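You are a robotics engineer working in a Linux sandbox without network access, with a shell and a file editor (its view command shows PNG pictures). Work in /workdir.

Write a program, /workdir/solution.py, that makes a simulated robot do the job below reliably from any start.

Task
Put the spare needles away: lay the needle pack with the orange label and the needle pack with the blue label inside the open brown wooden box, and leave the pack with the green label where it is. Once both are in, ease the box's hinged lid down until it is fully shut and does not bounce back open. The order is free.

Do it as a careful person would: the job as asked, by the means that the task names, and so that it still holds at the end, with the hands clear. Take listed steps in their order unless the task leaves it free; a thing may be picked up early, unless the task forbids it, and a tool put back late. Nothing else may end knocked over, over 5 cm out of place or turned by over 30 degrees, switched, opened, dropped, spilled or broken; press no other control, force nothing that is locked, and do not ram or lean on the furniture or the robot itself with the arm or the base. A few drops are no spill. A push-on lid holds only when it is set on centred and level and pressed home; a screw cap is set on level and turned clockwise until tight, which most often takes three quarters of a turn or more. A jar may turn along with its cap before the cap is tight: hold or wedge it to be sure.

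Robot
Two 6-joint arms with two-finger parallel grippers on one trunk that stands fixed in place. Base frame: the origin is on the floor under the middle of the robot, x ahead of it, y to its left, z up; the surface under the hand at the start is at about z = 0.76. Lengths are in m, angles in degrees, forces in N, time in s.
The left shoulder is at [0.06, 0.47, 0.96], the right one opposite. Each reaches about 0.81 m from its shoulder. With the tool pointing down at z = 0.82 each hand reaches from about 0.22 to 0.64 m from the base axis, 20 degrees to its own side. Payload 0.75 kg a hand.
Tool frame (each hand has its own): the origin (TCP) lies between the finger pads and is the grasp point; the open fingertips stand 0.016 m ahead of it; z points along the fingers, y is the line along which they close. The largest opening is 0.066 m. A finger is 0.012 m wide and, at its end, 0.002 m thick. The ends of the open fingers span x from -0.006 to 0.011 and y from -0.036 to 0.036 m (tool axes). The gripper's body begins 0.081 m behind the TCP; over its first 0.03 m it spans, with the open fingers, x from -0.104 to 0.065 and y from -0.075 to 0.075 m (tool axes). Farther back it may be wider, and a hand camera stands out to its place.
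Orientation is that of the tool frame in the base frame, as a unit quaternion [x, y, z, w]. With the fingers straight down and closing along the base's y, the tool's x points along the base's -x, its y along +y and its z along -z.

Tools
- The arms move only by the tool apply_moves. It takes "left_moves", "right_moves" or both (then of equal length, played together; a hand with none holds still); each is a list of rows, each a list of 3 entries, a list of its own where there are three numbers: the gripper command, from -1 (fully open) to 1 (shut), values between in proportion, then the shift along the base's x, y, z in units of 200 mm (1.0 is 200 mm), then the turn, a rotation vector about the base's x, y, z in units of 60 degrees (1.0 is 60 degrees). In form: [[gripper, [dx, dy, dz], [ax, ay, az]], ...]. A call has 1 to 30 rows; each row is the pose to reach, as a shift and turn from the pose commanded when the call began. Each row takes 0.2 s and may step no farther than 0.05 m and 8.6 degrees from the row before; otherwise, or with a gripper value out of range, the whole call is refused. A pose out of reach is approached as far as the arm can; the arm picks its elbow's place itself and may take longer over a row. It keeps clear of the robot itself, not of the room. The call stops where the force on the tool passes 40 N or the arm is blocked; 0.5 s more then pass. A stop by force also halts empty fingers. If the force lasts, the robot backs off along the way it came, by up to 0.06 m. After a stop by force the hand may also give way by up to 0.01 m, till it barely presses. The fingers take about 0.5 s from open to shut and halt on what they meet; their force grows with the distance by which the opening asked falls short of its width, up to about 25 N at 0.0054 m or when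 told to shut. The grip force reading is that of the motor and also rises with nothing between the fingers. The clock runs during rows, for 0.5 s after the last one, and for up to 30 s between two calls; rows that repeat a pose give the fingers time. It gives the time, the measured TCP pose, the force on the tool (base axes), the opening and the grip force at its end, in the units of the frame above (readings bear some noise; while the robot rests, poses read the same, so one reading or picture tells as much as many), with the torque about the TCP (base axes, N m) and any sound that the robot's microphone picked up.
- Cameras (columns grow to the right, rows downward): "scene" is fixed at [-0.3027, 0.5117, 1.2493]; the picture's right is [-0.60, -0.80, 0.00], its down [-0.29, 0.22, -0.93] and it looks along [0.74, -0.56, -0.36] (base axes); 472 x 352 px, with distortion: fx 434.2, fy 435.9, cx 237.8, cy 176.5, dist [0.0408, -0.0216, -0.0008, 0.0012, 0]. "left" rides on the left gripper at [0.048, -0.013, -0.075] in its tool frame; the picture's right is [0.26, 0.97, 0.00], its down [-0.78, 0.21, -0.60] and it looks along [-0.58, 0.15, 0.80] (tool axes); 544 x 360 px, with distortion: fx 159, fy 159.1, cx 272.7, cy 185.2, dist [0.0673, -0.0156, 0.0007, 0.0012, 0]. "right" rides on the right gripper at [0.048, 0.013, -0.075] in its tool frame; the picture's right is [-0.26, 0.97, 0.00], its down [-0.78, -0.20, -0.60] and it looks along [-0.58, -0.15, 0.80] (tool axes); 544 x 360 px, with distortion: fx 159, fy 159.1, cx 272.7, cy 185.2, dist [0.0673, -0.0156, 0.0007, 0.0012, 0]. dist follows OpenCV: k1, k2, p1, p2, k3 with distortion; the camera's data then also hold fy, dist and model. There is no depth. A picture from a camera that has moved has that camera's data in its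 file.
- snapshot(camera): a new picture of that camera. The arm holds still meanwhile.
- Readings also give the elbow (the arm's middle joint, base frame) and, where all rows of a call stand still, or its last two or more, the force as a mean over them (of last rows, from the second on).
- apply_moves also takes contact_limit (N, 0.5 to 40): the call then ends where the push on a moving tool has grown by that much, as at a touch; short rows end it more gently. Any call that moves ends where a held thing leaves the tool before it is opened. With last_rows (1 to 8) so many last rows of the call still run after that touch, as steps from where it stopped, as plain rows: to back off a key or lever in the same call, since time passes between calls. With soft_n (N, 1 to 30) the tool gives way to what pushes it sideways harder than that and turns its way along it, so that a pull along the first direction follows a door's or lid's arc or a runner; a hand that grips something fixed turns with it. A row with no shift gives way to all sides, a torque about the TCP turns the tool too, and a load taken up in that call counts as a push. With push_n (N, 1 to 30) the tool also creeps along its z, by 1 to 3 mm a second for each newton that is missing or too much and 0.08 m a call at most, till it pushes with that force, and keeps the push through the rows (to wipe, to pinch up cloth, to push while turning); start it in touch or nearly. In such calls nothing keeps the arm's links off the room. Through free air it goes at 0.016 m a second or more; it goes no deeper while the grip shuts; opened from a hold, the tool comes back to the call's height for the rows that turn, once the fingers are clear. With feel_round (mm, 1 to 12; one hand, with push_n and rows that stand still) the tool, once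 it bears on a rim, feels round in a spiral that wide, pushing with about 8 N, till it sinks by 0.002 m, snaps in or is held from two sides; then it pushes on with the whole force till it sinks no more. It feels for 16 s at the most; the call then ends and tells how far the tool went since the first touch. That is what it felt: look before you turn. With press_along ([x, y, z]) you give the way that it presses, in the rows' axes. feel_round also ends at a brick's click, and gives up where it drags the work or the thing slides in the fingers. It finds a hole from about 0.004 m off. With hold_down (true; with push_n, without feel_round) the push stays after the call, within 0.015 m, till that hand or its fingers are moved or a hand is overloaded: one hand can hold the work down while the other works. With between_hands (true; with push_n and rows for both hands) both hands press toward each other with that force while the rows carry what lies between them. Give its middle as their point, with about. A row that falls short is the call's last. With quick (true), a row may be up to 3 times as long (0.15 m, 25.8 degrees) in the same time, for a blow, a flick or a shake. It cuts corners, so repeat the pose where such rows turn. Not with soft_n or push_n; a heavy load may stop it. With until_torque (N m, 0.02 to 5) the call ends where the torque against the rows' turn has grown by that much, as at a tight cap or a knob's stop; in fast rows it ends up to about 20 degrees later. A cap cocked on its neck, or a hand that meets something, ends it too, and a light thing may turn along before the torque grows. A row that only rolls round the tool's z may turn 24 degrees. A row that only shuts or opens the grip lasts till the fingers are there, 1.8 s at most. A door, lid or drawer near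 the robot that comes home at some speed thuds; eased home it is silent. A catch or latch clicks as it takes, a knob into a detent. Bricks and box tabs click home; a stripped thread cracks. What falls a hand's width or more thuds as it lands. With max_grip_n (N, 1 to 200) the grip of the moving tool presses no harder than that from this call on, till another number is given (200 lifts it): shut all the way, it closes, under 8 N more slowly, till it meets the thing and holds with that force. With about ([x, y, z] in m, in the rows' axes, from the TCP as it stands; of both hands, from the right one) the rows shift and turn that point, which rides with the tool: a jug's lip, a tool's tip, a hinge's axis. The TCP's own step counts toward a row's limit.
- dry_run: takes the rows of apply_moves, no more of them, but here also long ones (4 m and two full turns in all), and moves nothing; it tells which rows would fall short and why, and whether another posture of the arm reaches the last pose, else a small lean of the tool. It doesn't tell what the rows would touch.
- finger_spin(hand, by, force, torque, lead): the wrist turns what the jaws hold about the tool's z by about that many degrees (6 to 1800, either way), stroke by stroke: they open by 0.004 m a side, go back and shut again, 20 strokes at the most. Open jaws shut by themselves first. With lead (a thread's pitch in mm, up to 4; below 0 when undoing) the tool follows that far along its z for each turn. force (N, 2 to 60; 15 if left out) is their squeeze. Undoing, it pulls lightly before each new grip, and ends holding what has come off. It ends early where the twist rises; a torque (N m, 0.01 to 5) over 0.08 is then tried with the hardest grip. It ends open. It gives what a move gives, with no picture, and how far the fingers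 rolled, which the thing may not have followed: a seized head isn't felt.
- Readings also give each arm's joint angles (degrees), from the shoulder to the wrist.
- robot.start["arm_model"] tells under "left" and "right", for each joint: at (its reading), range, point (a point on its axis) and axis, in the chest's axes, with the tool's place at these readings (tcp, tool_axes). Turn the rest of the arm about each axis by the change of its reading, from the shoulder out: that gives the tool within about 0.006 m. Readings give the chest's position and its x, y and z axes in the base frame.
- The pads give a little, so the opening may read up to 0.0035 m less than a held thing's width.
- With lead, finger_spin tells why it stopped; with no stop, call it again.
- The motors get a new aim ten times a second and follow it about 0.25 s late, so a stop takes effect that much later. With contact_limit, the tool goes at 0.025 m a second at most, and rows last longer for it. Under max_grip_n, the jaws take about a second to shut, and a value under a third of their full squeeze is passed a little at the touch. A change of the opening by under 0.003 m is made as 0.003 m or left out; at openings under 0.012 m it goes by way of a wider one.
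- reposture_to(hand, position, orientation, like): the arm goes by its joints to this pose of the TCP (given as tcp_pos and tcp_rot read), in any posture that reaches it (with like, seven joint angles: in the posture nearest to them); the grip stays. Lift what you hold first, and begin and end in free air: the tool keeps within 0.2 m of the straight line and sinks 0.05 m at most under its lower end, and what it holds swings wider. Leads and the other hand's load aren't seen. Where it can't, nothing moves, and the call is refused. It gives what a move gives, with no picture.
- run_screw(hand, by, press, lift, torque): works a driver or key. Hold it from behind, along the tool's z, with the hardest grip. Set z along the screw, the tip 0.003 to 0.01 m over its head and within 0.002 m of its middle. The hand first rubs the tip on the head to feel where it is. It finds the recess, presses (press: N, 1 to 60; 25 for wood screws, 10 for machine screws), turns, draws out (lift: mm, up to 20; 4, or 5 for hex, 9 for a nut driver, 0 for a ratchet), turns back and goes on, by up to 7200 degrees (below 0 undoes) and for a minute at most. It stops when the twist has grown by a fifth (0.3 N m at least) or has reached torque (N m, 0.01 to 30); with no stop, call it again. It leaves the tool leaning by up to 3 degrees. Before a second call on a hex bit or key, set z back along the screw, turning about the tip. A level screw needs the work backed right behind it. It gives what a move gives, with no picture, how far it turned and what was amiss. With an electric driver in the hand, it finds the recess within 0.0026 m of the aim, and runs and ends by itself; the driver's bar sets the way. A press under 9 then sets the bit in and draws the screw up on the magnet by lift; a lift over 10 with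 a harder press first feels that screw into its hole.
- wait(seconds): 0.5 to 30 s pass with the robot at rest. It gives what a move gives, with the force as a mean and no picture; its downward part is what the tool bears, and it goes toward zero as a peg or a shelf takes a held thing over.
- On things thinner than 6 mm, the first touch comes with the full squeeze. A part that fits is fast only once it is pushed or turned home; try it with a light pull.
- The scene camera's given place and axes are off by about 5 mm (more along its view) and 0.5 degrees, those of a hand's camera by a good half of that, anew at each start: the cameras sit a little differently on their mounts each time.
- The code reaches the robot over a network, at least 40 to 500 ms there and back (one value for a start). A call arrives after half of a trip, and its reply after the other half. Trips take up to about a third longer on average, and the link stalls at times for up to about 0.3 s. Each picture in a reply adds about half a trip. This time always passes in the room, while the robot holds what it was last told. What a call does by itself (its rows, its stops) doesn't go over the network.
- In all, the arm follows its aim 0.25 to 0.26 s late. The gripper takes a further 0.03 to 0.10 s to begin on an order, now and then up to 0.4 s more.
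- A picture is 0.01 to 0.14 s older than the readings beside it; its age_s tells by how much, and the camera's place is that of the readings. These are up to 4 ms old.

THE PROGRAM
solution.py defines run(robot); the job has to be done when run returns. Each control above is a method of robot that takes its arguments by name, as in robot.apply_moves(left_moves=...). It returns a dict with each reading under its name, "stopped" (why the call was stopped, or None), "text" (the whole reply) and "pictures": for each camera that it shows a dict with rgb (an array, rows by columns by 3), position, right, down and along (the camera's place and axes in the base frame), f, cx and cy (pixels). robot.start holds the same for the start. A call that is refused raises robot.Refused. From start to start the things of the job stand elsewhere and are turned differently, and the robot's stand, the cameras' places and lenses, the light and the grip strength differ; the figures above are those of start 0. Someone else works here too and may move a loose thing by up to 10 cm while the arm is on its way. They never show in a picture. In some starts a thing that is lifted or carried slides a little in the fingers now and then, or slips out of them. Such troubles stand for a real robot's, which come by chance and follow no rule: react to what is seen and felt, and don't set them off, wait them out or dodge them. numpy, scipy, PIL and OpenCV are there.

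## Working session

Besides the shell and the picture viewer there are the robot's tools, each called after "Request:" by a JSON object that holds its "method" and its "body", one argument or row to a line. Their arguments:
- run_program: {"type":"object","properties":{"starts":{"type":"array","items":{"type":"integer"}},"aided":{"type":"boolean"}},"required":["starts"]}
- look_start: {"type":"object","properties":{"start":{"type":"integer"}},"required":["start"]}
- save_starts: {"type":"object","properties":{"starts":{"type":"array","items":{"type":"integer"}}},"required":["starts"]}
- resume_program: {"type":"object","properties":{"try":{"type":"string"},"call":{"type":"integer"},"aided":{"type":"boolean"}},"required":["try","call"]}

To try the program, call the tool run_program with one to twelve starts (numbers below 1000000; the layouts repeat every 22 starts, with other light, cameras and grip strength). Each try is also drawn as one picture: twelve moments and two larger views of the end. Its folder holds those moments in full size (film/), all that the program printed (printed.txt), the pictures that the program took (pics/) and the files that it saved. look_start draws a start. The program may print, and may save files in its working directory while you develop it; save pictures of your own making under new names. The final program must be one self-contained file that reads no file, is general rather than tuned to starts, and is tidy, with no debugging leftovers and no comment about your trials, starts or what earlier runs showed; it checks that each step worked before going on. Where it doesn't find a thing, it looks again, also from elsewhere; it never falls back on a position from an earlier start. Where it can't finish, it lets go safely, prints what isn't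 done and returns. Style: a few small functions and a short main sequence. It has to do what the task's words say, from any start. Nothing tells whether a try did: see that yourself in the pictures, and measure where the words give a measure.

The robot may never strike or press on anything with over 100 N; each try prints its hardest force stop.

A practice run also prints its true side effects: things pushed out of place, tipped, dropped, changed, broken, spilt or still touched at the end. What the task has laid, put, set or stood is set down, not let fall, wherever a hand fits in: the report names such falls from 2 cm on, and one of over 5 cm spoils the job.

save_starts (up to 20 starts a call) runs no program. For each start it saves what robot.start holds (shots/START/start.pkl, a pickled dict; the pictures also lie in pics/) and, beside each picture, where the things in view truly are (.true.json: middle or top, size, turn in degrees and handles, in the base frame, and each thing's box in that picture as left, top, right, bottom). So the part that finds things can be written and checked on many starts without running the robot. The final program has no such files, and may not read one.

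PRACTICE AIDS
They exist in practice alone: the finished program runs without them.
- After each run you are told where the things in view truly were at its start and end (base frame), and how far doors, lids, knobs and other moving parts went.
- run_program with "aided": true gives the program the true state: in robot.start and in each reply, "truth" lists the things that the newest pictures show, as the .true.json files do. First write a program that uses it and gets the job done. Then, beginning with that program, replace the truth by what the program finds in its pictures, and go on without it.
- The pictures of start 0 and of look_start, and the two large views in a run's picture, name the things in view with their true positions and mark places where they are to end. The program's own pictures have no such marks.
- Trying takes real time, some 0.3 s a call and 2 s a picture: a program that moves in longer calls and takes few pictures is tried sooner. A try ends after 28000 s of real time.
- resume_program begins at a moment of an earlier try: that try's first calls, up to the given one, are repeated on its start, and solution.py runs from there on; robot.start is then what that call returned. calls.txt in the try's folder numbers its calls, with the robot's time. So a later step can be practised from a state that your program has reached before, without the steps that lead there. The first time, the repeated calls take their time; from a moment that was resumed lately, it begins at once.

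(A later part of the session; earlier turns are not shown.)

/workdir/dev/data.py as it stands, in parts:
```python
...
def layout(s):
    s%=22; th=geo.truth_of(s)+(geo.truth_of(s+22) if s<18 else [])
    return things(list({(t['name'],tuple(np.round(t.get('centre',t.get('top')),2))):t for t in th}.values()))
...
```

View /workdir/dev/a.png

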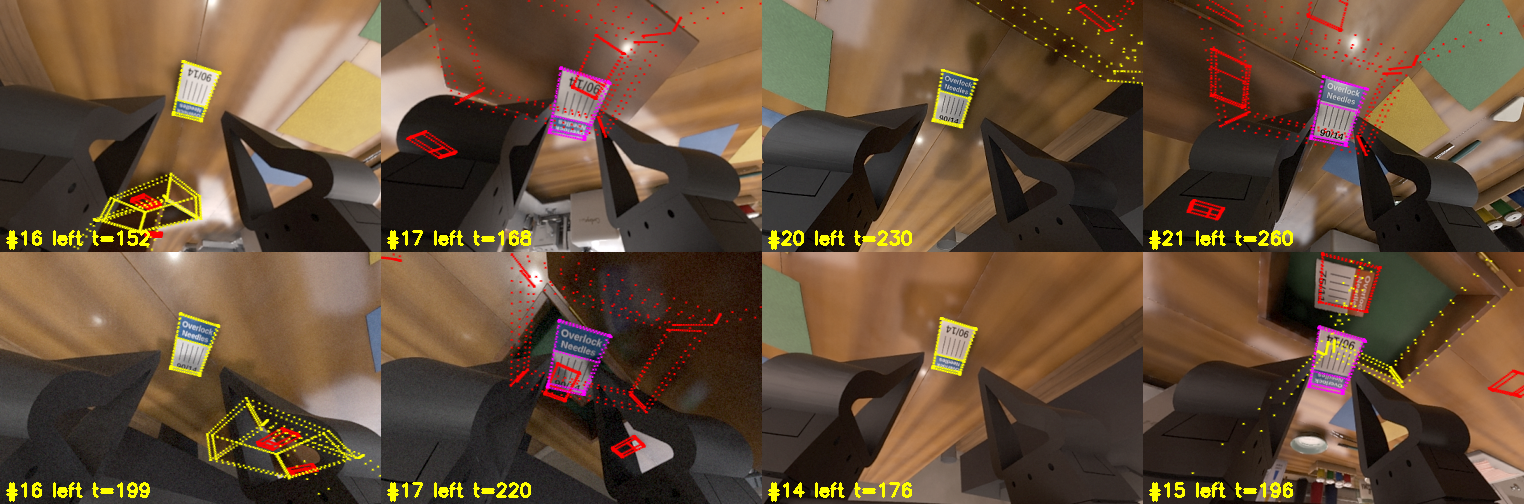

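```bash
cd /workdir; export OMP_NUM_THREADS=1 OPENBLAS_NUM_THREADS=1; cat > dev/movedscan.py <<'EOF'
import glob,re,numpy as np
from data import layout
L={s:layout(s) for s in range(22)}; n=0
for f in sorted(glob.glob('/workdir/runs/0*/log.txt')):
    s=int(re.search(r'start(\d+)',f)[1]); last={}; out=[]; n+=1
    for l in open(f):
        if l.startswith('  LOOK'):
            for k,v in re.findall(r'(box|orange|blue|green)=\[([^\]]*)\]',l): last[k]=np.array([float(x) for x in v.split(',')][:2])
        m=re.match(r'> lay \w+ (\w+)',l); k=m[1] if m else 'box' if l.startswith('> shut') else None
        if k and k in last and k in L[s%22] and k not in [o[0] for o in out]: out.append((k,np.linalg.norm(last[k]-L[s%22][k][:2])))
    bad=[(k,round(float(d),3)) for k,d in out if d>0.025]
    if bad: print(f.split('/')[3],bad)
print(n)
EOF
python3 dev/movedscan.py; ls runs | grep -c start; cat dev/sim.py | head -70
```

```text
022_start57 [('box', 0.038)]
66
95
# kinematic dry simulation of the whole program with perfect sight
import sys, time, pickle, os
import main as S, numpy as np, data
from main import *
from multiprocessing import Pool
ST=pickle.load(open('shots/0/start.pkl','rb'))
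Arm.calibrate=lambda s,p: None
def play(L,verbose=False):
    class Fake: start=dict(ST); Refused=KeyError
    out=[]; worst=[]; ctx={}
    def setq(A,q):
        R=A.fk(q); A.reading=dict(A.reading,**{A.side+'_tcp_pos':R[:3,3],A.side+'_tcp_rot':Rotation.from_matrix(R[:3,:3]).as_quat(),A.side+'_wrist_force':[0,0,0],'stopped':None})
    def follow(A,goals,pace=1):
        W=ctx['W']; qs=np.vstack([np.linspace(a,b,4)[1:] for a,b in zip([A.joints(),*goals],goals)])
        lim=np.maximum(A.LIMITS[0]-qs,qs-A.LIMITS[1]).max(); P=A.fk(qs)[:,:3,3]
        if pace==1:
            c=A.clearance(qs,max(A.gap(),A.opening),W.blocks()+GROUND,A.load).min(); ln=norm(np.diff(P,axis=0),axis=1).sum()
            worst.append((c,lim))
            if os.environ.get('V') and c<.016: out.append('\n   '+str(np.int32(1000*A.clearance(qs,max(A.gap(),A.opening),W.blocks()+GROUND,A.load))[::2].tolist())+f' {np.int32(qs[0]).tolist()}->{np.int32(qs[-1]).tolist()}\n')
            if A.load is not None: out.append(f"(c{c*1000:.0f} L{ln*100:.0f} z{(P[:,2].max()-TABLE)*100:.0f} x{P[:,0].min()*100:.0f} t{abs(qs[-1]-qs[0])[5]:.0f})")
            elif c<.015: out.append(f"(free c{c*1000:.0f})")
        if lim>1: out.append(f"LIM{lim:.0f}")
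        setq(A,goals[-1]); return True
    def grip(A,opening,force=0):
        A.opening=opening; g=opening
        if opening==0: g=ctx.get('w',.014); ctx['w']=.014
        A.reading=dict(A.reading,**{A.side+'_finger_gap':g})
    def look(W,arm,names,centre,reach=0):
        ctx['W']=W
        for n,v in L.items():
            if n not in W.known: W.state[W.PARTS[n]]=v; W.known.add(n)
        return set(names)
    pc,ps,wi=ORIG
    def plan_carry(W,c):
        r=pc(W,c)
        if not r: return r
        ctx['w']=width(r[1]); out.append(f"{c[0]}:{r[0].side[0]}{'X' if ctx['w']>.05 else ''}{np.degrees(np.arccos(-r[1][2,2])):.0f}"+(' RELAY' if r[2] is S.relay_spots else '')); return r
    def plan_swing(W):
        r=ps(W); out.append(f"lid {r[0].side[0]} {r[1]}"); return r
    def set_down(A,tool):
        W=ctx['W']; out.append(f'<{1000*A.clearance(A.ik(tool),A.gap()+.01,W.blocks()):.0f} e{A.ik(tool)[2]:.0f}>'); return SD(A,tool)
    S.set_down=set_down
    def init(W,robot): wi(W,robot); ctx['W']=W
    S.plan_carry,S.plan_swing,World.__init__=plan_carry,plan_swing,init
    Arm.follow,Arm.grip,World.look,Arm.send=follow,grip,look,lambda A,*a,**k:setattr(A,'heard','click')
    S.print=lambda *a: out.append(a[1]+str(a[2]) if a[0]=='cost' else 'FAIL '+' '.join(map(str,a)))
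    S.run(Fake); return out
SD=S.set_down
ORIG=S.plan_carry,S.plan_swing,World.__init__
def one(s):
    t0=time.process_time(); out=play(data.layout(s)); return f"{s} {time.process_time()-t0:.0f}s "+' '.join(out)
if __name__=='__main__':
    for r in Pool(2).map(one,[int(a) for a in sys.argv[1:]] or range(22),1): print(r)
```

```bash
cd /workdir; cp dev/main.py solution.py; python3 -m py_compile solution.py && md5sum solution.py; grep -n "open(\|pickle\|truth\|print(" solution.py; grep -n -i "start \|trial\|run [0-9]" solution.py; ls runs | sed 's/.*start//' | sort -nu | tr '\n' ' '
```

```text
e0558bb7ae4f6d1e254cd702b44562cf  solution.py
899:        print(f"The {colour} pack slipped out of the fingers.")
1018:        print(f"Stopped, as {problem}. Not done: {', '.join(undone + ['the lid'])}.")
785:    """For a pack so held at the start posture: the cost of the best spot, and the tool's pose for it."""
0 1 2 3 4 5 6 7 8 9 10 11 12 13 14 15 16 17 18 19 20 21 22 23 24 26 27 28 29 31 36 38 47 48 50 51 52 54 55 56 57 58 60 61 62 64 
```

Request:
{"method": "run_program", "body": {
  "starts": [66,67,68,71,75,76,77,79,81,85,86,87]
}}

```text
start 66: the program ran to its end; ended at 342 s after 133 calls; force stops 0; side effects: none; picture: runs/023_start66/film.png
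truly, at the start (base frame, m): needle pack middle [0.317, -0.122, 0.763], turned -21.0 degrees; needle box top [0.38, 0.077, 0.766], turned 165.0 degrees; needle pack middle [0.355, 0.206, 0.763], turned 127.0 degrees; needle box lid middle [0.361, 0.009, 0.864], turned to 100.0 degrees (shut 0.0, open 100.0); needle box middle [0.38, 0.077, 0.782], turned 165.0 degrees; jersey swatch middle [0.59, 0.244, 0.76], its own corners [[0.525, 0.285, 0.76], [0.529, 0.2, 0.76], [0.654, 0.204, 0.76], [0.65, 0.288, 0.76]], 100% lying open; fabric offcut middle [0.595, 0.322, 0.761], its own corners [[0.547, 0.332, 0.761], [0.551, 0.308, 0.761], [0.643, 0.313, 0.761], [0.638, 0.338, 0.761]], 100% lying open; fabric offcut middle [0.594, 0.361, 0.761], its own corners [[0.55, 0.383, 0.761], [0.548, 0.359, 0.761], [0.638, 0.341, 0.761], [0.64, 0.365, 0.761]], 100% lying open; woven swatch middle [0.595, 0.134, 0.761], its own corners [[0.536, 0.183, 0.761], [0.529, 0.099, 0.761], [0.653, 0.085, 0.761], [0.66, 0.169, 0.761]], 100% lying open; needle pack middle [0.385, -0.252, 0.763], turned -90.0 degrees; tailors chalk middle [0.703, 0.235, 0.763], turned -90.0 degrees; tailors chalk middle [0.702, 0.296, 0.763], turned -60.0 degrees; woven swatch middle [0.59, 0.019, 0.761], its own corners [[0.524, 0.059, 0.761], [0.53, -0.026, 0.761], [0.655, -0.02, 0.761], [0.649, 0.064, 0.761]], 100% lying open; tweezers middle [0.688, 0.08, 0.764], turned -90.0 degrees; tweezer leg middle [0.682, 0.088, 0.764], turned to -0.0 degrees (shut 0.0, open 5.0); lint brush middle [0.721, 0.119, 0.765], turned -85.0 degrees
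truly, at the end (base frame, m): needle box top [0.385, 0.085, 0.766], turned 166.0 degrees; needle box lid middle [0.386, 0.089, 0.81], turned to -0.0 degrees (shut 0.0, open 100.0); needle pack middle [0.385, -0.252, 0.763], turned -90.0 degrees; fabric offcut middle [0.594, 0.361, 0.761], its own corners [[0.55, 0.383, 0.761], [0.548, 0.359, 0.761], [0.638, 0.341, 0.761], [0.64, 0.365, 0.761]], 100% lying open; yellow tension dial middle [0.741, -0.425, 1.026], turned to -0.0 degrees (shut -60.0, open 60.0); green tension dial middle [0.741, -0.398, 1.026], turned to -0.0 degrees (shut -60.0, open 60.0); blue tension dial middle [0.741, -0.451, 1.026], turned to -0.0 degrees (shut -60.0, open 60.0); red tension dial middle [0.741, -0.372, 1.026], turned to -0.0 degrees (shut -60.0, open 60.0); pedal middle [0.592, -0.6, 0.797], turned to -0.0 degrees (shut 0.0, open 12.0); jersey swatch middle [0.59, 0.244, 0.76], its own corners [[0.525, 0.285, 0.76], [0.529, 0.2, 0.76], [0.654, 0.204, 0.76], [0.65, 0.288, 0.76]], 100% lying open; foot control middle [0.592, -0.6, 0.769], turned -90.0 degrees; needle box middle [0.385, 0.085, 0.782], turned 166.0 degrees; front cover middle [0.667, -0.43, 0.786], turned to 90.0 degrees (shut 0.0, open 90.0)
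truly, parts that move: needle box lid turns from 0 (shut) to 100 (open) degrees: 100 at the start, -0 to 100 on the way, -0 at the end; tweezer leg turns from 0 (shut) to 5 (open) degrees: -0 at the start, -0 to -0 on the way, -0 at the end; pedal turns from 0 (shut) to 12 (open) degrees: -0 at the start, -0 to -0 on the way, -0 at the end; yellow tension dial turns from -60 (shut) to 60 (open) degrees: -0 at the start, -0 to -0 on the way, -0 at the end; green tension dial turns from -60 (shut) to 60 (open) degrees: -0 at the start, -0 to -0 on the way, -0 at the end; red tension dial turns from -60 (shut) to 60 (open) degrees: -0 at the start, -0 to -0 on the way, -0 at the end; front cover turns from 0 (shut) to 90 (open) degrees: 90 at the start, 90 to 90 on the way, 90 at the end; blue tension dial turns from -60 (shut) to 60 (open) degrees: -0 at the start, -0 to -0 on the way, -0 at the end
The orange pack slipped out of the fingers.

start 67: the program ran to its end; ended at 220 s after 75 calls; force stops 0; side effects: none; picture: runs/023_start67/film.png
truly, at the start (base frame, m): needle pack middle [0.299, -0.063, 0.763], turned 27.0 degrees; needle box top [0.36, 0.063, 0.766], turned 6.0 degrees; needle pack middle [0.376, 0.326, 0.763], turned 170.0 degrees; needle box lid middle [0.352, 0.133, 0.864], turned to 100.0 degrees (shut 0.0, open 100.0); needle pack middle [0.335, -0.142, 0.763], turned -90.0 degrees; needle box middle [0.36, 0.063, 0.782], turned 6.0 degrees; woven swatch middle [0.54, 0.169, 0.761], its own corners [[0.474, 0.209, 0.761], [0.48, 0.124, 0.761], [0.605, 0.13, 0.761], [0.599, 0.214, 0.761]], 100% lying open; woven swatch middle [0.545, 0.284, 0.761], its own corners [[0.486, 0.333, 0.761], [0.479, 0.249,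 0.761], [0.603, 0.235, 0.761], [0.61, 0.319, 0.761]], 100% lying open; needle air button middle [0.696, -0.09, 0.983], slid to -0.0 (shut 0.0, open 0.003); red tension dial middle [0.691, -0.222, 1.026], turned to -0.0 degrees (shut -60.0, open 60.0); green tension dial middle [0.691, -0.249, 1.026], turned to -0.0 degrees (shut -60.0, open 60.0); jersey swatch middle [0.54, 0.394, 0.76], its own corners [[0.475, 0.435, 0.76], [0.479, 0.35, 0.76], [0.604, 0.353, 0.76], [0.6, 0.438, 0.76]], 100% lying open; needle bar middle [0.721, -0.138, 0.927], slid to 0.0 (shut 0.0, open 0.025); yellow tension dial middle [0.691, -0.275, 1.026], turned to -0.0 degrees (shut -60.0, open 60.0); front cover middle [0.617, -0.28, 0.786], turned to 90.0 degrees (shut 0.0, open 90.0); tweezer leg middle [0.632, 0.238, 0.764], turned to -0.0 degrees (shut 0.0, open 5.0)
truly, at the end (base frame, m): needle box top [0.351, 0.053, 0.766], turned 7.0 degrees; needle box lid middle [0.352, 0.048, 0.81], turned to -0.0 degrees (shut 0.0, open 100.0); pedal middle [0.542, -0.45, 0.797], turned to -0.0 degrees (shut 0.0, open 12.0); foot control middle [0.542, -0.45, 0.769], turned -90.0 degrees; jersey swatch middle [0.54, 0.394, 0.76], its own corners [[0.475, 0.435, 0.76], [0.479, 0.35, 0.76], [0.604, 0.353, 0.76], [0.6, 0.438, 0.76]], 100% lying open; fabric offcut middle [0.545, 0.472, 0.761], its own corners [[0.497, 0.482, 0.761], [0.501, 0.458, 0.761], [0.593, 0.463, 0.761], [0.588, 0.488, 0.761]], 100% lying open; woven swatch middle [0.545, 0.284, 0.761], its own corners [[0.486, 0.333, 0.761], [0.479, 0.249, 0.761], [0.603, 0.235, 0.761], [0.61, 0.319, 0.761]], 100% lying open; needle pack middle [0.335, -0.142, 0.763], turned -90.0 degrees; front cover middle [0.617, -0.28, 0.786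], turned to 90.0 degrees (shut 0.0, open 90.0); woven swatch middle [0.54, 0.169, 0.761], its own corners [[0.474, 0.209, 0.761], [0.48, 0.124, 0.761], [0.605, 0.13, 0.761], [0.599, 0.214, 0.761]], 100% lying open
truly, parts that move: needle box lid turns from 0 (shut) to 100 (open) degrees: 100 at the start, -0 to 100 on the way, -0 at the end; needle air button slides from 0 (shut) to 3 (open) mm: -0 at the start, -0 to -0 on the way, -0 at the end; red tension dial turns from -60 (shut) to 60 (open) degrees: -0 at the start, -0 to -0 on the way, -0 at the end; green tension dial turns from -60 (shut) to 60 (open) degrees: -0 at the start, -0 to -0 on the way, -0 at the end; needle bar slides from 0 (shut) to 25 (open) mm: 0 at the start, 0 to 0 on the way, 0 at the end; yellow tension dial turns from -60 (shut) to 60 (open) degrees: -0 at the start, -0 to -0 on the way, -0 at the end; front cover turns from 0 (shut) to 90 (open) degrees: 90 at the start, 90 to 90 on the way, 90 at the end; tweezer leg turns from 0 (shut) to 5 (open) degrees: -0 at the start, -0 to -0 on the way, -0 at the end

start 68: the program ran to its end; ended at 196 s after 74 calls; force stops 0; side effects: none; picture: runs/023_start68/film.png
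truly, at the start (base frame, m): needle pack middle [0.377, -0.021, 0.763], turned 137.0 degrees; needle box top [0.306, 0.13, 0.766], turned 83.0 degrees; needle pack middle [0.445, 0.27, 0.763], turned 75.0 degrees; needle box lid middle [0.236, 0.138, 0.864], turned to 100.0 degrees (shut 0.0, open 100.0); needle box middle [0.306, 0.13, 0.782], turned 83.0 degrees; needle pack middle [0.335, -0.167, 0.763], turned -90.0 degrees; jersey swatch middle [0.54, 0.394, 0.76], its own corners [[0.475, 0.435, 0.76], [0.479, 0.35, 0.76], [0.604, 0.353, 0.76], [0.6, 0.438, 0.76]], 100% lying open; fabric offcut middle [0.545, 0.472, 0.761], its own corners [[0.497, 0.482, 0.761], [0.501, 0.458, 0.761], [0.593, 0.463, 0.761], [0.588, 0.488, 0.761]], 100% lying open; woven swatch middle [0.545, 0.284, 0.761], its own corners [[0.486, 0.333, 0.761], [0.479, 0.249, 0.761], [0.603, 0.235, 0.761], [0.61, 0.319, 0.761]], 100% lying open; fabric offcut middle [0.544, 0.511, 0.761], its own corners [[0.5, 0.533, 0.761], [0.498, 0.508, 0.761], [0.589, 0.49, 0.761], [0.59, 0.515, 0.761]], 100% lying open; needle air button middle [0.696, -0.09, 0.983], slid to -0.0 (shut 0.0, open 0.003); woven swatch middle [0.54, 0.169, 0.761], its own corners [[0.474, 0.209, 0.761], [0.48, 0.124, 0.761], [0.605, 0.13, 0.761], [0.599, 0.214, 0.761]], 100% lying open; tailors chalk middle [0.653, 0.385, 0.763], turned -90.0 degrees; tailors chalk middle [0.653, 0.446, 0.763], turned -60.0 degrees; tweezers middle [0.638, 0.23, 0.764], turned -90.0 degrees; tweezer leg middle [0.632, 0.238, 0.764], turned to -0.0 degrees (shut 0.0, open 5.0)
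truly, at the end (base frame, m): needle box top [0.329, 0.131, 0.766], turned 85.0 degrees; needle box lid middle [0.334, 0.131, 0.81], turned to -0.0 degrees (shut 0.0, open 100.0); pedal middle [0.542, -0.45, 0.797], turned to -0.0 degrees (shut 0.0, open 12.0); foot control middle [0.542, -0.45, 0.769], turned -90.0 degrees; jersey swatch middle [0.54, 0.394, 0.76], its own corners [[0.475, 0.435, 0.76], [0.479, 0.35, 0.76], [0.604, 0.353, 0.76], [0.6, 0.438, 0.76]], 100% lying open; fabric offcut middle [0.545, 0.472, 0.761], its own corners [[0.497, 0.482, 0.761], [0.501, 0.458, 0.761], [0.593, 0.463, 0.761], [0.588, 0.488, 0.761]], 100% lying open; fabric offcut middle [0.544, 0.511, 0.761], its own corners [[0.5, 0.533, 0.761], [0.498, 0.508, 0.761], [0.589, 0.49, 0.761], [0.59, 0.515, 0.761]], 100% lying open; blue tension dial middle [0.69, -0.301, 1.026], turned to -0.0 degrees (shut -60.0, open 60.0); woven swatch middle [0.545, 0.284, 0.761], its own corners [[0.486, 0.333, 0.761], [0.479, 0.249, 0.761], [0.603, 0.235, 0.761], [0.61, 0.319, 0.761]], 100% lying open; needle pack middle [0.335, -0.167, 0.763], turned -90.0 degrees; yellow tension dial middle [0.691, -0.275, 1.026], turned to -0.0 degrees (shut -60.0, open 60.0); needle box middle [0.329, 0.131, 0.782], turned 85.0 degrees; front cover middle [0.617, -0.28, 0.786], turned to 90.0 degrees (shut 0.0, open 90.0); tailors chalk middle [0.653, 0.385, 0.763], turned -90.0 degrees; woven swatch middle [0.54, 0.169, 0.761], its own corners [[0.474, 0.209, 0.761], [0.48, 0.124, 0.761], [0.605, 0.13, 0.761], [0.599, 0.214, 0.761]], 100% lying open; foot lever middle [0.762, -0.37, 0.933], turned to -0.0 degrees (shut -8.0, open 36.0)
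truly, parts that move: needle box lid turns from 0 (shut) to 100 (open) degrees: 100 at the start, 0 to 100 on the way, -0 at the end; needle air button slides from 0 (shut) to 3 (open) mm: -0 at the start, -0 to -0 on the way, -0 at the end; tweezer leg turns from 0 (shut) to 5 (open) degrees: -0 at the start, -0 to -0 on the way, -0 at the end; pedal turns from 0 (shut) to 12 (open) degrees: -0 at the start, -0 to -0 on the way, -0 at the end; blue tension dial turns from -60 (shut) to 60 (open) degrees: -0 at the start, -0 to -0 on the way, -0 at the end; yellow tension dial turns from -60 (shut) to 60 (open) degrees: -0 at the start, -0 to -0 on the way, -0 at the end; green tension dial turns from -60 (shut) to 60 (open) degrees: -0 at the start, -0 to -0 on the way, -0 at the end; front cover turns from 0 (shut) to 90 (open) degrees: 90 at the start, 90 to 90 on the way, 90 at the end

start 71: the program ran to its end; ended at 249 s after 90 calls; force stops 0; side effects: none; picture: runs/023_start71/film.png
truly, at the start (base frame, m): needle pack middle [0.444, -0.566, 0.763], turned -102.0 degrees; needle box top [0.655, -0.415, 0.766], turned 128.0 degrees; needle pack middle [0.675, -0.22, 0.763], turned -6.0 degrees; needle box lid middle [0.599, -0.458, 0.864], turned to 100.0 degrees (shut 0.0, open 100.0); needle pack middle [0.39, -0.649, 0.763], turned -135.0 degrees; needle box middle [0.655, -0.415, 0.782], turned 128.0 degrees
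truly, at the end (base frame, m): needle pack middle [0.68, -0.432, 0.769], turned -121.0 degrees; needle box lid middle [0.661, -0.401, 0.81], turned to -0.0 degrees (shut 0.0, open 100.0); needle pack middle [0.39, -0.649, 0.763], turned -135.0 degrees; needle box middle [0.657, -0.404, 0.782], turned 127.0 degrees
truly, parts that move: needle box lid turns from 0 (shut) to 100 (open) degrees: 100 at the start, -0 to 100 on the way, -0 at the end; tweezer leg turns from 0 (shut) to 5 (open) degrees: -0 at the start, -0 to -0 on the way, -0 at the end; needle air button slides from 0 (shut) to 3 (open) mm: -0 at the start, -0 to -0 on the way, -0 at the end; front cover turns from 0 (shut) to 90 (open) degrees: 90 at the start, 90 to 90 on the way, 90 at the end; pedal turns from 0 (shut) to 12 (open) degrees: -0 at the start, -0 to -0 on the way, -0 at the end; needle bar slides from 0 (shut) to 25 (open) mm: 0 at the start, 0 to 0 on the way, 0 at the end; feed dog slides from -3 (shut) to 3 (open) mm: 0 at the start, 0 to 0 on the way, 0 at the end; presser foot slides from -1 (shut) to 5 (open) mm: -0 at the start, -0 to -0 on the way, -0 at the end

start 75: the program ran to its end; ended at 258 s after 85 calls; force stops 0; side effects: none; picture: runs/023_start75/film.png
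truly, at the start (base frame, m): needle pack middle [0.299, -0.067, 0.763], turned -173.0 degrees; needle box top [0.326, 0.081, 0.766], turned -68.0 degrees; needle pack middle [0.371, 0.301, 0.763], turned 130.0 degrees; needle box lid middle [0.391, 0.108, 0.864], turned to 100.0 degrees (shut 0.0, open 100.0); needle box middle [0.326, 0.081, 0.782], turned -68.0 degrees; needle pack middle [0.335, -0.233, 0.763], turned -90.0 degrees; needle air button middle [0.696, -0.04, 0.983], slid to -0.0 (shut 0.0, open 0.003); woven swatch middle [0.545, 0.334, 0.761], its own corners [[0.486, 0.383, 0.761], [0.479, 0.299, 0.761], [0.603, 0.285, 0.761], [0.61, 0.369, 0.761]], 100% lying open; woven swatch middle [0.54, 0.219, 0.761], its own corners [[0.474, 0.259, 0.761], [0.48, 0.174, 0.761], [0.605, 0.18, 0.761], [0.599, 0.264, 0.761]], 100% lying open; red tension dial middle [0.691, -0.172, 1.026], turned to -0.0 degrees (shut -60.0, open 60.0); jersey swatch middle [0.54, 0.444, 0.76], its own corners [[0.475, 0.485, 0.76], [0.479, 0.4, 0.76], [0.604, 0.403, 0.76], [0.6, 0.488, 0.76]], 100% lying open; green tension dial middle [0.691, -0.199, 1.026], turned to -0.0 degrees (shut -60.0, open 60.0); needle bar middle [0.721, -0.088, 0.927], slid to 0.0 (shut 0.0, open 0.025); yellow tension dial middle [0.691, -0.225, 1.026], turned to -0.0 degrees (shut -60.0, open 60.0); front cover middle [0.617, -0.23, 0.786], turned to 90.0 degrees (shut 0.0, open 90.0); feed dog middle [0.72, -0.085, 0.869], slid to 0.0 (shut -0.003, open 0.003)
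truly, at the end (base frame, m): needle box top [0.326, 0.082, 0.766], turned -69.0 degrees; needle box lid middle [0.322, 0.08, 0.81], turned to -0.0 degrees (shut 0.0, open 100.0); pedal middle [0.542, -0.4, 0.797], turned to -0.0 degrees (shut 0.0, open 12.0); needle pack middle [0.335, -0.233, 0.763], turned -90.0 degrees; jersey swatch middle [0.54, 0.444, 0.76], its own corners [[0.475, 0.485, 0.76], [0.479, 0.4, 0.76], [0.604, 0.403, 0.76], [0.6, 0.488, 0.76]], 100% lying open; foot control middle [0.542, -0.4, 0.769], turned -90.0 degrees; serger plug middle [0.535, -0.585, 0.801], turned -90.0 degrees; woven swatch middle [0.545, 0.334, 0.761], its own corners [[0.486, 0.383, 0.761], [0.479, 0.299, 0.761], [0.603, 0.285, 0.761], [0.61, 0.369, 0.761]], 100% lying open; fabric offcut middle [0.545, 0.522, 0.761], its own corners [[0.497, 0.532, 0.761], [0.501, 0.508, 0.761], [0.593, 0.513, 0.761], [0.588, 0.538, 0.761]], 100% lying open; fabric offcut middle [0.544, 0.561, 0.761], its own corners [[0.5, 0.583, 0.761], [0.498, 0.558, 0.761], [0.589, 0.54, 0.761], [0.59, 0.565, 0.761]], 100% lying open; woven swatch middle [0.54, 0.219, 0.761], its own corners [[0.474, 0.259, 0.761], [0.48, 0.174, 0.761], [0.605, 0.18, 0.761], [0.599, 0.264, 0.761]], 100% lying open; needle box middle [0.326, 0.082, 0.782], turned -69.0 degrees; tweezer leg middle [0.632, 0.288, 0.764], turned to -0.0 degrees (shut 0.0, open 5.0); tweezers middle [0.638, 0.28, 0.764], turned -90.0 degrees; front cover middle [0.617, -0.23, 0.786], turned to 90.0 degrees (shut 0.0, open 90.0)
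truly, parts that move: needle box lid turns from 0 (shut) to 100 (open) degrees: 100 at the start, -0 to 100 on the way, -0 at the end; needle air button slides from 0 (shut) to 3 (open) mm: -0 at the start, -0 to -0 on the way, -0 at the end; red tension dial turns from -60 (shut) to 60 (open) degrees: -0 at the start, -0 to -0 on the way, -0 at the end; green tension dial turns from -60 (shut) to 60 (open) degrees: -0 at the start, -0 to -0 on the way, -0 at the end; needle bar slides from 0 (shut) to 25 (open) mm: 0 at the start, 0 to 0 on the way, 0 at the end; yellow tension dial turns from -60 (shut) to 60 (open) degrees: -0 at the start, -0 to -0 on the way, -0 at the end; front cover turns from 0 (shut) to 90 (open) degrees: 90 at the start, 90 to 90 on the way, 90 at the end; feed dog slides from -3 (shut) to 3 (open) mm: 0 at the start, 0 to 0 on the way, 0 at the end

start 76: the program ran to its end; ended at 226 s after 74 calls; force stops 0; side effects: none; picture: runs/023_start76/film.png
truly, at the start (base frame, m): needle pack middle [0.442, -0.246, 0.763], turned -164.0 degrees; needle box top [0.326, 0.013, 0.766], turned 46.0 degrees; needle pack middle [0.357, 0.275, 0.763], turned 177.0 degrees; needle box lid middle [0.275, 0.062, 0.864], turned to 100.0 degrees (shut 0.0, open 100.0); needle box middle [0.326, 0.013, 0.782], turned 46.0 degrees; needle pack middle [0.335, -0.327, 0.763], turned -90.0 degrees; woven swatch middle [0.54, 0.169, 0.761], its own corners [[0.474, 0.209, 0.761], [0.48, 0.124, 0.761], [0.605, 0.13, 0.761], [0.599, 0.214, 0.761]], 100% lying open; needle air button middle [0.696, -0.09, 0.983], slid to -0.0 (shut 0.0, open 0.003); red tension dial middle [0.691, -0.222, 1.026], turned to -0.0 degrees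 (shut -60.0, open 60.0); woven swatch middle [0.545, 0.284, 0.761], its own corners [[0.486, 0.333, 0.761], [0.479, 0.249, 0.761], [0.603, 0.235, 0.761], [0.61, 0.319, 0.761]], 100% lying open; green tension dial middle [0.691, -0.248, 1.026], turned to -0.0 degrees (shut -60.0, open 60.0); needle bar middle [0.721, -0.138, 0.927], slid to 0.0 (shut 0.0, open 0.025); yellow tension dial middle [0.691, -0.275, 1.026], turned to -0.0 degrees (shut -60.0, open 60.0); front cover middle [0.617, -0.28, 0.786], turned to 90.0 degrees (shut 0.0, open 90.0); blue tension dial middle [0.691, -0.301, 1.026], turned to -0.0 degrees (shut -60.0, open 60.0); presser foot middle [0.739, -0.136, 0.887], slid to -0.0 (shut -0.001, open 0.005)
truly, at the end (base frame, m): needle box top [0.331, 0.009, 0.766], turned 45.0 degrees; needle box lid middle [0.334, 0.006, 0.81], turned to -0.0 degrees (shut 0.0, open 100.0); needle pack middle [0.335, -0.327, 0.763], turned -90.0 degrees; pedal middle [0.542, -0.45, 0.797], turned to -0.0 degrees (shut 0.0, open 12.0); foot control middle [0.542, -0.45, 0.769], turned -90.0 degrees; jersey swatch middle [0.54, 0.394, 0.76], its own corners [[0.475, 0.435, 0.76], [0.479, 0.35, 0.76], [0.604, 0.354, 0.76], [0.6, 0.438, 0.76]], 100% lying open; fabric offcut middle [0.545, 0.472, 0.761], its own corners [[0.497, 0.482, 0.761], [0.501, 0.458, 0.761], [0.593, 0.463, 0.761], [0.588, 0.488, 0.761]], 100% lying open; fabric offcut middle [0.544, 0.511, 0.761], its own corners [[0.5, 0.533, 0.761], [0.498, 0.509, 0.761], [0.588, 0.491, 0.761], [0.59, 0.515, 0.761]], 100% lying open; serger plug middle [0.535, -0.635, 0.801], turned -90.0 degrees; blue tension dial middle [0.691, -0.301, 1.026], turned to -0.0 degrees (shut -60.0, open 60.0); woven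 swatch middle [0.545, 0.284, 0.761], its own corners [[0.486, 0.333, 0.761], [0.479, 0.249, 0.761], [0.603, 0.235, 0.761], [0.61, 0.319, 0.761]], 100% lying open; yellow tension dial middle [0.691, -0.275, 1.026], turned to -0.0 degrees (shut -60.0, open 60.0); green tension dial middle [0.691, -0.248, 1.026], turned to -0.0 degrees (shut -60.0, open 60.0); red tension dial middle [0.691, -0.222, 1.026], turned to -0.0 degrees (shut -60.0, open 60.0); front cover middle [0.617, -0.28, 0.786], turned to 90.0 degrees (shut 0.0, open 90.0); woven swatch middle [0.54, 0.169, 0.761], its own corners [[0.474, 0.209, 0.761], [0.48, 0.124, 0.761], [0.605, 0.13, 0.761], [0.599, 0.214, 0.761]], 100% lying open
truly, parts that move: needle box lid turns from 0 (shut) to 100 (open) degrees: 100 at the start, -0 to 100 on the way, -0 at the end; needle air button slides from 0 (shut) to 3 (open) mm: -0 at the start, -0 to -0 on the way, -0 at the end; red tension dial turns from -60 (shut) to 60 (open) degrees: -0 at the start, -0 to -0 on the way, -0 at the end; green tension dial turns from -60 (shut) to 60 (open) degrees: -0 at the start, -0 to -0 on the way, -0 at the end; needle bar slides from 0 (shut) to 25 (open) mm: 0 at the start, 0 to 0 on the way, 0 at the end; yellow tension dial turns from -60 (shut) to 60 (open) degrees: -0 at the start, -0 to -0 on the way, -0 at the end; front cover turns from 0 (shut) to 90 (open) degrees: 90 at the start, 90 to 90 on the way, 90 at the end; blue tension dial turns from -60 (shut) to 60 (open) degrees: -0 at the start, -0 to -0 on the way, -0 at the end

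start 77: the program ran to its end; ended at 283 s after 98 calls; force stops 0; side effects: none; picture: runs/023_start77/film.png
truly, at the start (base frame, m): needle pack middle [0.359, -0.139, 0.763], turned 56.0 degrees; needle box top [0.331, 0.103, 0.766], turned 11.0 degrees; needle pack middle [0.36, 0.245, 0.763], turned -162.0 degrees; needle box lid middle [0.318, 0.172, 0.864], turned to 100.0 degrees (shut 0.0, open 100.0); needle box middle [0.331, 0.103, 0.782], turned 11.0 degrees; fabric offcut middle [0.545, 0.372, 0.761], its own corners [[0.497, 0.382, 0.761], [0.501, 0.358, 0.761], [0.593, 0.363, 0.761], [0.588, 0.388, 0.761]], 100% lying open; fabric offcut middle [0.544, 0.411, 0.761], its own corners [[0.5, 0.433, 0.761], [0.498, 0.408, 0.761], [0.588, 0.39, 0.761], [0.59, 0.415, 0.761]], 100% lying open; jersey swatch middle [0.54, 0.294, 0.76], its own corners [[0.475, 0.335, 0.76], [0.479, 0.25, 0.76], [0.604, 0.253, 0.76], [0.6, 0.338, 0.76]], 100% lying open; needle pack middle [0.335, -0.202, 0.763], turned -90.0 degrees; woven swatch middle [0.545, 0.184, 0.761], its own corners [[0.486, 0.233, 0.761], [0.479, 0.149, 0.761], [0.603, 0.135, 0.761], [0.61, 0.219, 0.761]], 100% lying open; tailors chalk middle [0.653, 0.346, 0.763], turned -60.0 degrees; tailors chalk middle [0.653, 0.285, 0.763], turned -90.0 degrees; woven swatch middle [0.54, 0.069, 0.761], its own corners [[0.474, 0.109, 0.761], [0.48, 0.024, 0.761], [0.605, 0.03, 0.761], [0.599, 0.114, 0.761]], 100% lying open; tweezers middle [0.638, 0.13, 0.764], turned -90.0 degrees; tweezer leg middle [0.632, 0.138, 0.764], turned to -0.0 degrees (shut 0.0, open 5.0); lint brush middle [0.671, 0.168, 0.765], turned -85.0 degrees
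truly, at the end (base frame, m): needle box top [0.329, 0.099, 0.766], turned 11.0 degrees; needle box lid middle [0.33, 0.094, 0.81], turned to -0.0 degrees (shut 0.0, open 100.0); pedal middle [0.542, -0.55, 0.797], turned to -0.0 degrees (shut 0.0, open 12.0); needle pack middle [0.335, -0.202, 0.763], turned -90.0 degrees; blue tension dial middle [0.69, -0.401, 1.026], turned to -0.0 degrees (shut -60.0, open 60.0); yellow tension dial middle [0.69, -0.375, 1.026], turned to -0.0 degrees (shut -60.0, open 60.0); green tension dial middle [0.69, -0.349, 1.026], turned to -0.0 degrees (shut -60.0, open 60.0); foot control middle [0.542, -0.55, 0.769], turned -90.0 degrees; red tension dial middle [0.69, -0.322, 1.026], turned to -0.0 degrees (shut -60.0, open 60.0); front cover middle [0.617, -0.38, 0.786], turned to 90.0 degrees (shut 0.0, open 90.0); jersey swatch middle [0.54, 0.294, 0.76], its own corners [[0.475, 0.335, 0.76], [0.479, 0.25, 0.76], [0.604, 0.253, 0.76], [0.6, 0.338, 0.76]], 100% lying open; needle box middle [0.329, 0.099, 0.782], turned 11.0 degrees; threading lever middle [0.696, -0.35, 0.823], turned to -0.0 degrees (shut 0.0, open 80.0); woven swatch middle [0.545, 0.184, 0.761], its own corners [[0.486, 0.233, 0.761], [0.479, 0.149, 0.761], [0.603, 0.135, 0.761], [0.61, 0.219, 0.761]], 100% lying open; serger plug middle [0.535, -0.735, 0.801], turned -90.0 degrees; tailors chalk middle [0.653, 0.346, 0.763], turned -60.0 degrees
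truly, parts that move: needle box lid turns from 0 (shut) to 100 (open) degrees: 100 at the start, -0 to 100 on the way, -0 at the end; tweezer leg turns from 0 (shut) to 5 (open) degrees: -0 at the start, -0 to -0 on the way, -0 at the end; pedal turns from 0 (shut) to 12 (open) degrees: -0 at the start, -0 to -0 on the way, -0 at the end; front cover turns from 0 (shut) to 90 (open) degrees: 90 at the start, 90 to 90 on the way, 90 at the end; needle air button slides from 0 (shut) to 3 (open) mm: -0 at the start, -0 to -0 on the way, -0 at the end; needle bar slides from 0 (shut) to 25 (open) mm: 0 at the start, 0 to 0 on the way, 0 at the end; foot pressure dial turns from -60 (shut) to 60 (open) degrees: -0 at the start, -0 to -0 on the way, -0 at the end; presser foot slides from -1 (shut) to 5 (open) mm: -0 at the start, -0 to -0 on the way, -0 at the end

start 79: the program ran to its end; ended at 267 s after 98 calls; force stops 0; side effects: none; picture: runs/023_start79/film.png
truly, at the start (base frame, m): needle pack middle [0.439, -0.137, 0.763], turned -28.0 degrees; needle box top [0.334, 0.078, 0.766], turned -68.0 degrees; needle pack middle [0.343, 0.29, 0.763], turned -58.0 degrees; needle box lid middle [0.4, 0.104, 0.864], turned to 100.0 degrees (shut 0.0, open 100.0); needle box middle [0.334, 0.078, 0.782], turned -68.0 degrees; needle pack middle [0.335, -0.163, 0.763], turned -90.0 degrees; needle air button middle [0.696, -0.09, 0.983], slid to -0.0 (shut 0.0, open 0.003); woven swatch middle [0.54, 0.169, 0.761], its own corners [[0.474, 0.209, 0.761], [0.48, 0.124, 0.761], [0.605, 0.13, 0.761], [0.599, 0.214, 0.761]], 100% lying open; red tension dial middle [0.691, -0.222, 1.026], turned to -0.0 degrees (shut -60.0, open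 60.0)
truly, at the end (base frame, m): needle box top [0.334, 0.075, 0.766], turned -69.0 degrees; needle box lid middle [0.329, 0.073, 0.81], turned to -0.0 degrees (shut 0.0, open 100.0); pedal middle [0.542, -0.45, 0.797], turned to -0.0 degrees (shut 0.0, open 12.0); foot control middle [0.542, -0.45, 0.769], turned -90.0 degrees; jersey swatch middle [0.54, 0.394, 0.76], its own corners [[0.475, 0.435, 0.76], [0.479, 0.35, 0.76], [0.604, 0.353, 0.76], [0.6, 0.438, 0.76]], 100% lying open; fabric offcut middle [0.545, 0.472, 0.761], its own corners [[0.497, 0.482, 0.761], [0.501, 0.458, 0.761], [0.593, 0.463, 0.761], [0.588, 0.488, 0.761]], 100% lying open; serger plug middle [0.535, -0.635, 0.801], turned -90.0 degrees; woven swatch middle [0.545, 0.284, 0.761], its own corners [[0.486, 0.333, 0.761], [0.479, 0.249, 0.761], [0.603, 0.235, 0.761], [0.61, 0.319, 0.761]], 100% lying open; needle pack middle [0.335, -0.163, 0.763], turned -90.0 degrees; front cover middle [0.617, -0.28, 0.786], turned to 90.0 degrees (shut 0.0, open 90.0); tailors chalk middle [0.653, 0.385, 0.763], turned -90.0 degrees; woven swatch middle [0.54, 0.169, 0.761], its own corners [[0.474, 0.209, 0.761], [0.48, 0.124, 0.761], [0.605, 0.13, 0.761], [0.599, 0.214, 0.761]], 100% lying open; needle box middle [0.334, 0.075, 0.782], turned -69.0 degrees
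truly, parts that move: needle box lid turns from 0 (shut) to 100 (open) degrees: 100 at the start, -0 to 100 on the way, -0 at the end; needle air button slides from 0 (shut) to 3 (open) mm: -0 at the start, -0 to -0 on the way, -0 at the end; red tension dial turns from -60 (shut) to 60 (open) degrees: -0 at the start, -0 to -0 on the way, -0 at the end; pedal turns from 0 (shut) to 12 (open) degrees: -0 at the start, -0 to -0 on the way, -0 at the end; blue tension dial turns from -60 (shut) to 60 (open) degrees: -0 at the start, -0 to -0 on the way, -0 at the end; yellow tension dial turns from -60 (shut) to 60 (open) degrees: -0 at the start, -0 to -0 on the way, -0 at the end; green tension dial turns from -60 (shut) to 60 (open) degrees: -0 at the start, -0 to -0 on the way, -0 at the end; front cover turns from 0 (shut) to 90 (open) degrees: 90 at the start, 90 to 90 on the way, 90 at the end

start 81: the program ran to its end; ended at 262 s after 90 calls; force stops 0; side effects: none; picture: runs/023_start81/film.png
truly, at the start (base frame, m): needle pack middle [0.36, -0.112, 0.763], turned 11.0 degrees; needle box top [0.352, 0.032, 0.766], turned -151.0 degrees; needle pack middle [0.369, 0.18, 0.763], turned 171.0 degrees; needle box lid middle [0.386, -0.03, 0.864], turned to 100.0 degrees (shut 0.0, open 100.0); needle box middle [0.352, 0.032, 0.782], turned -151.0 degrees; woven swatch middle [0.54, 0.169, 0.761], its own corners [[0.474, 0.209, 0.761], [0.48, 0.124, 0.761], [0.605, 0.13, 0.761], [0.599, 0.214, 0.761]], 100% lying open; woven swatch middle [0.545, 0.284, 0.761], its own corners [[0.486, 0.333, 0.761], [0.479, 0.249, 0.761], [0.603, 0.235, 0.761], [0.61, 0.319, 0.761]], 100% lying open; needle pack middle [0.252, -0.25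, 0.763], turned -90.0 degrees; jersey swatch middle [0.54, 0.394, 0.76], its own corners [[0.475, 0.435, 0.76], [0.479, 0.35, 0.76], [0.604, 0.354, 0.76], [0.6, 0.438, 0.76]], 100% lying open; tweezer leg middle [0.632, 0.238, 0.764], turned to -0.0 degrees (shut 0.0, open 5.0); tweezers middle [0.638, 0.23, 0.764], turned -90.0 degrees; lint brush middle [0.671, 0.269, 0.765], turned -85.0 degrees; fabric offcut middle [0.545, 0.472, 0.761], its own corners [[0.497, 0.482, 0.761], [0.501, 0.458, 0.761], [0.593, 0.463, 0.761], [0.588, 0.488, 0.761]], 100% lying open; pin dish middle [0.695, 0.122, 0.771], turned -90.0 degrees; tailors chalk middle [0.653, 0.385, 0.763], turned -90.0 degrees; needle air button middle [0.696, -0.09, 0.983], slid to -0.0 (shut 0.0, open 0.003)
truly, at the end (base frame, m): needle box top [0.345, 0.048, 0.766], turned -150.0 degrees; needle box lid middle [0.342, 0.052, 0.81], turned to -0.0 degrees (shut 0.0, open 100.0); pedal middle [0.542, -0.45, 0.797], turned to -0.0 degrees (shut 0.0, open 12.0); needle pack middle [0.252, -0.25, 0.763], turned -90.0 degrees; jersey swatch middle [0.54, 0.394, 0.76], its own corners [[0.475, 0.435, 0.76], [0.479, 0.35, 0.76], [0.604, 0.354, 0.76], [0.6, 0.438, 0.76]], 100% lying open; fabric offcut middle [0.545, 0.472, 0.761], its own corners [[0.497, 0.482, 0.761], [0.501, 0.458, 0.761], [0.593, 0.463, 0.761], [0.588, 0.488, 0.761]], 100% lying open; foot control middle [0.542, -0.45, 0.769], turned -90.0 degrees; fabric offcut middle [0.544, 0.511, 0.761], its own corners [[0.5, 0.533, 0.761], [0.498, 0.509, 0.761], [0.588, 0.491, 0.761], [0.59, 0.515, 0.761]], 100% lying open; woven swatch middle [0.545, 0.284, 0.761], its own corners [[0.486, 0.333, 0.761], [0.479, 0.249, 0.761], [0.603, 0.235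, 0.761], [0.61, 0.319, 0.761]], 100% lying open; front cover middle [0.617, -0.28, 0.786], turned to 90.0 degrees (shut 0.0, open 90.0); tailors chalk middle [0.652, 0.446, 0.763], turned -60.0 degrees; tailors chalk middle [0.653, 0.385, 0.763], turned -90.0 degrees; woven swatch middle [0.54, 0.169, 0.761], its own corners [[0.474, 0.209, 0.761], [0.48, 0.124, 0.761], [0.605, 0.13, 0.761], [0.599, 0.214, 0.761]], 100% lying open
truly, parts that move: needle box lid turns from 0 (shut) to 100 (open) degrees: 100 at the start, -0 to 100 on the way, -0 at the end; tweezer leg turns from 0 (shut) to 5 (open) degrees: -0 at the start, -0 to -0 on the way, -0 at the end; needle air button slides from 0 (shut) to 3 (open) mm: -0 at the start, -0 to -0 on the way, -0 at the end; pedal turns from 0 (shut) to 12 (open) degrees: -0 at the start, -0 to -0 on the way, -0 at the end; blue tension dial turns from -60 (shut) to 60 (open) degrees: -0 at the start, -0 to -0 on the way, -0 at the end; yellow tension dial turns from -60 (shut) to 60 (open) degrees: -0 at the start, -0 to -0 on the way, -0 at the end; green tension dial turns from -60 (shut) to 60 (open) degrees: -0 at the start, -0 to -0 on the way, -0 at the end; front cover turns from 0 (shut) to 90 (open) degrees: 90 at the start, 90 to 90 on the way, 90 at the end

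start 85: the program ran to its end; ended at 232 s after 83 calls; force stops 0; side effects: none; picture: runs/023_start85/film.png
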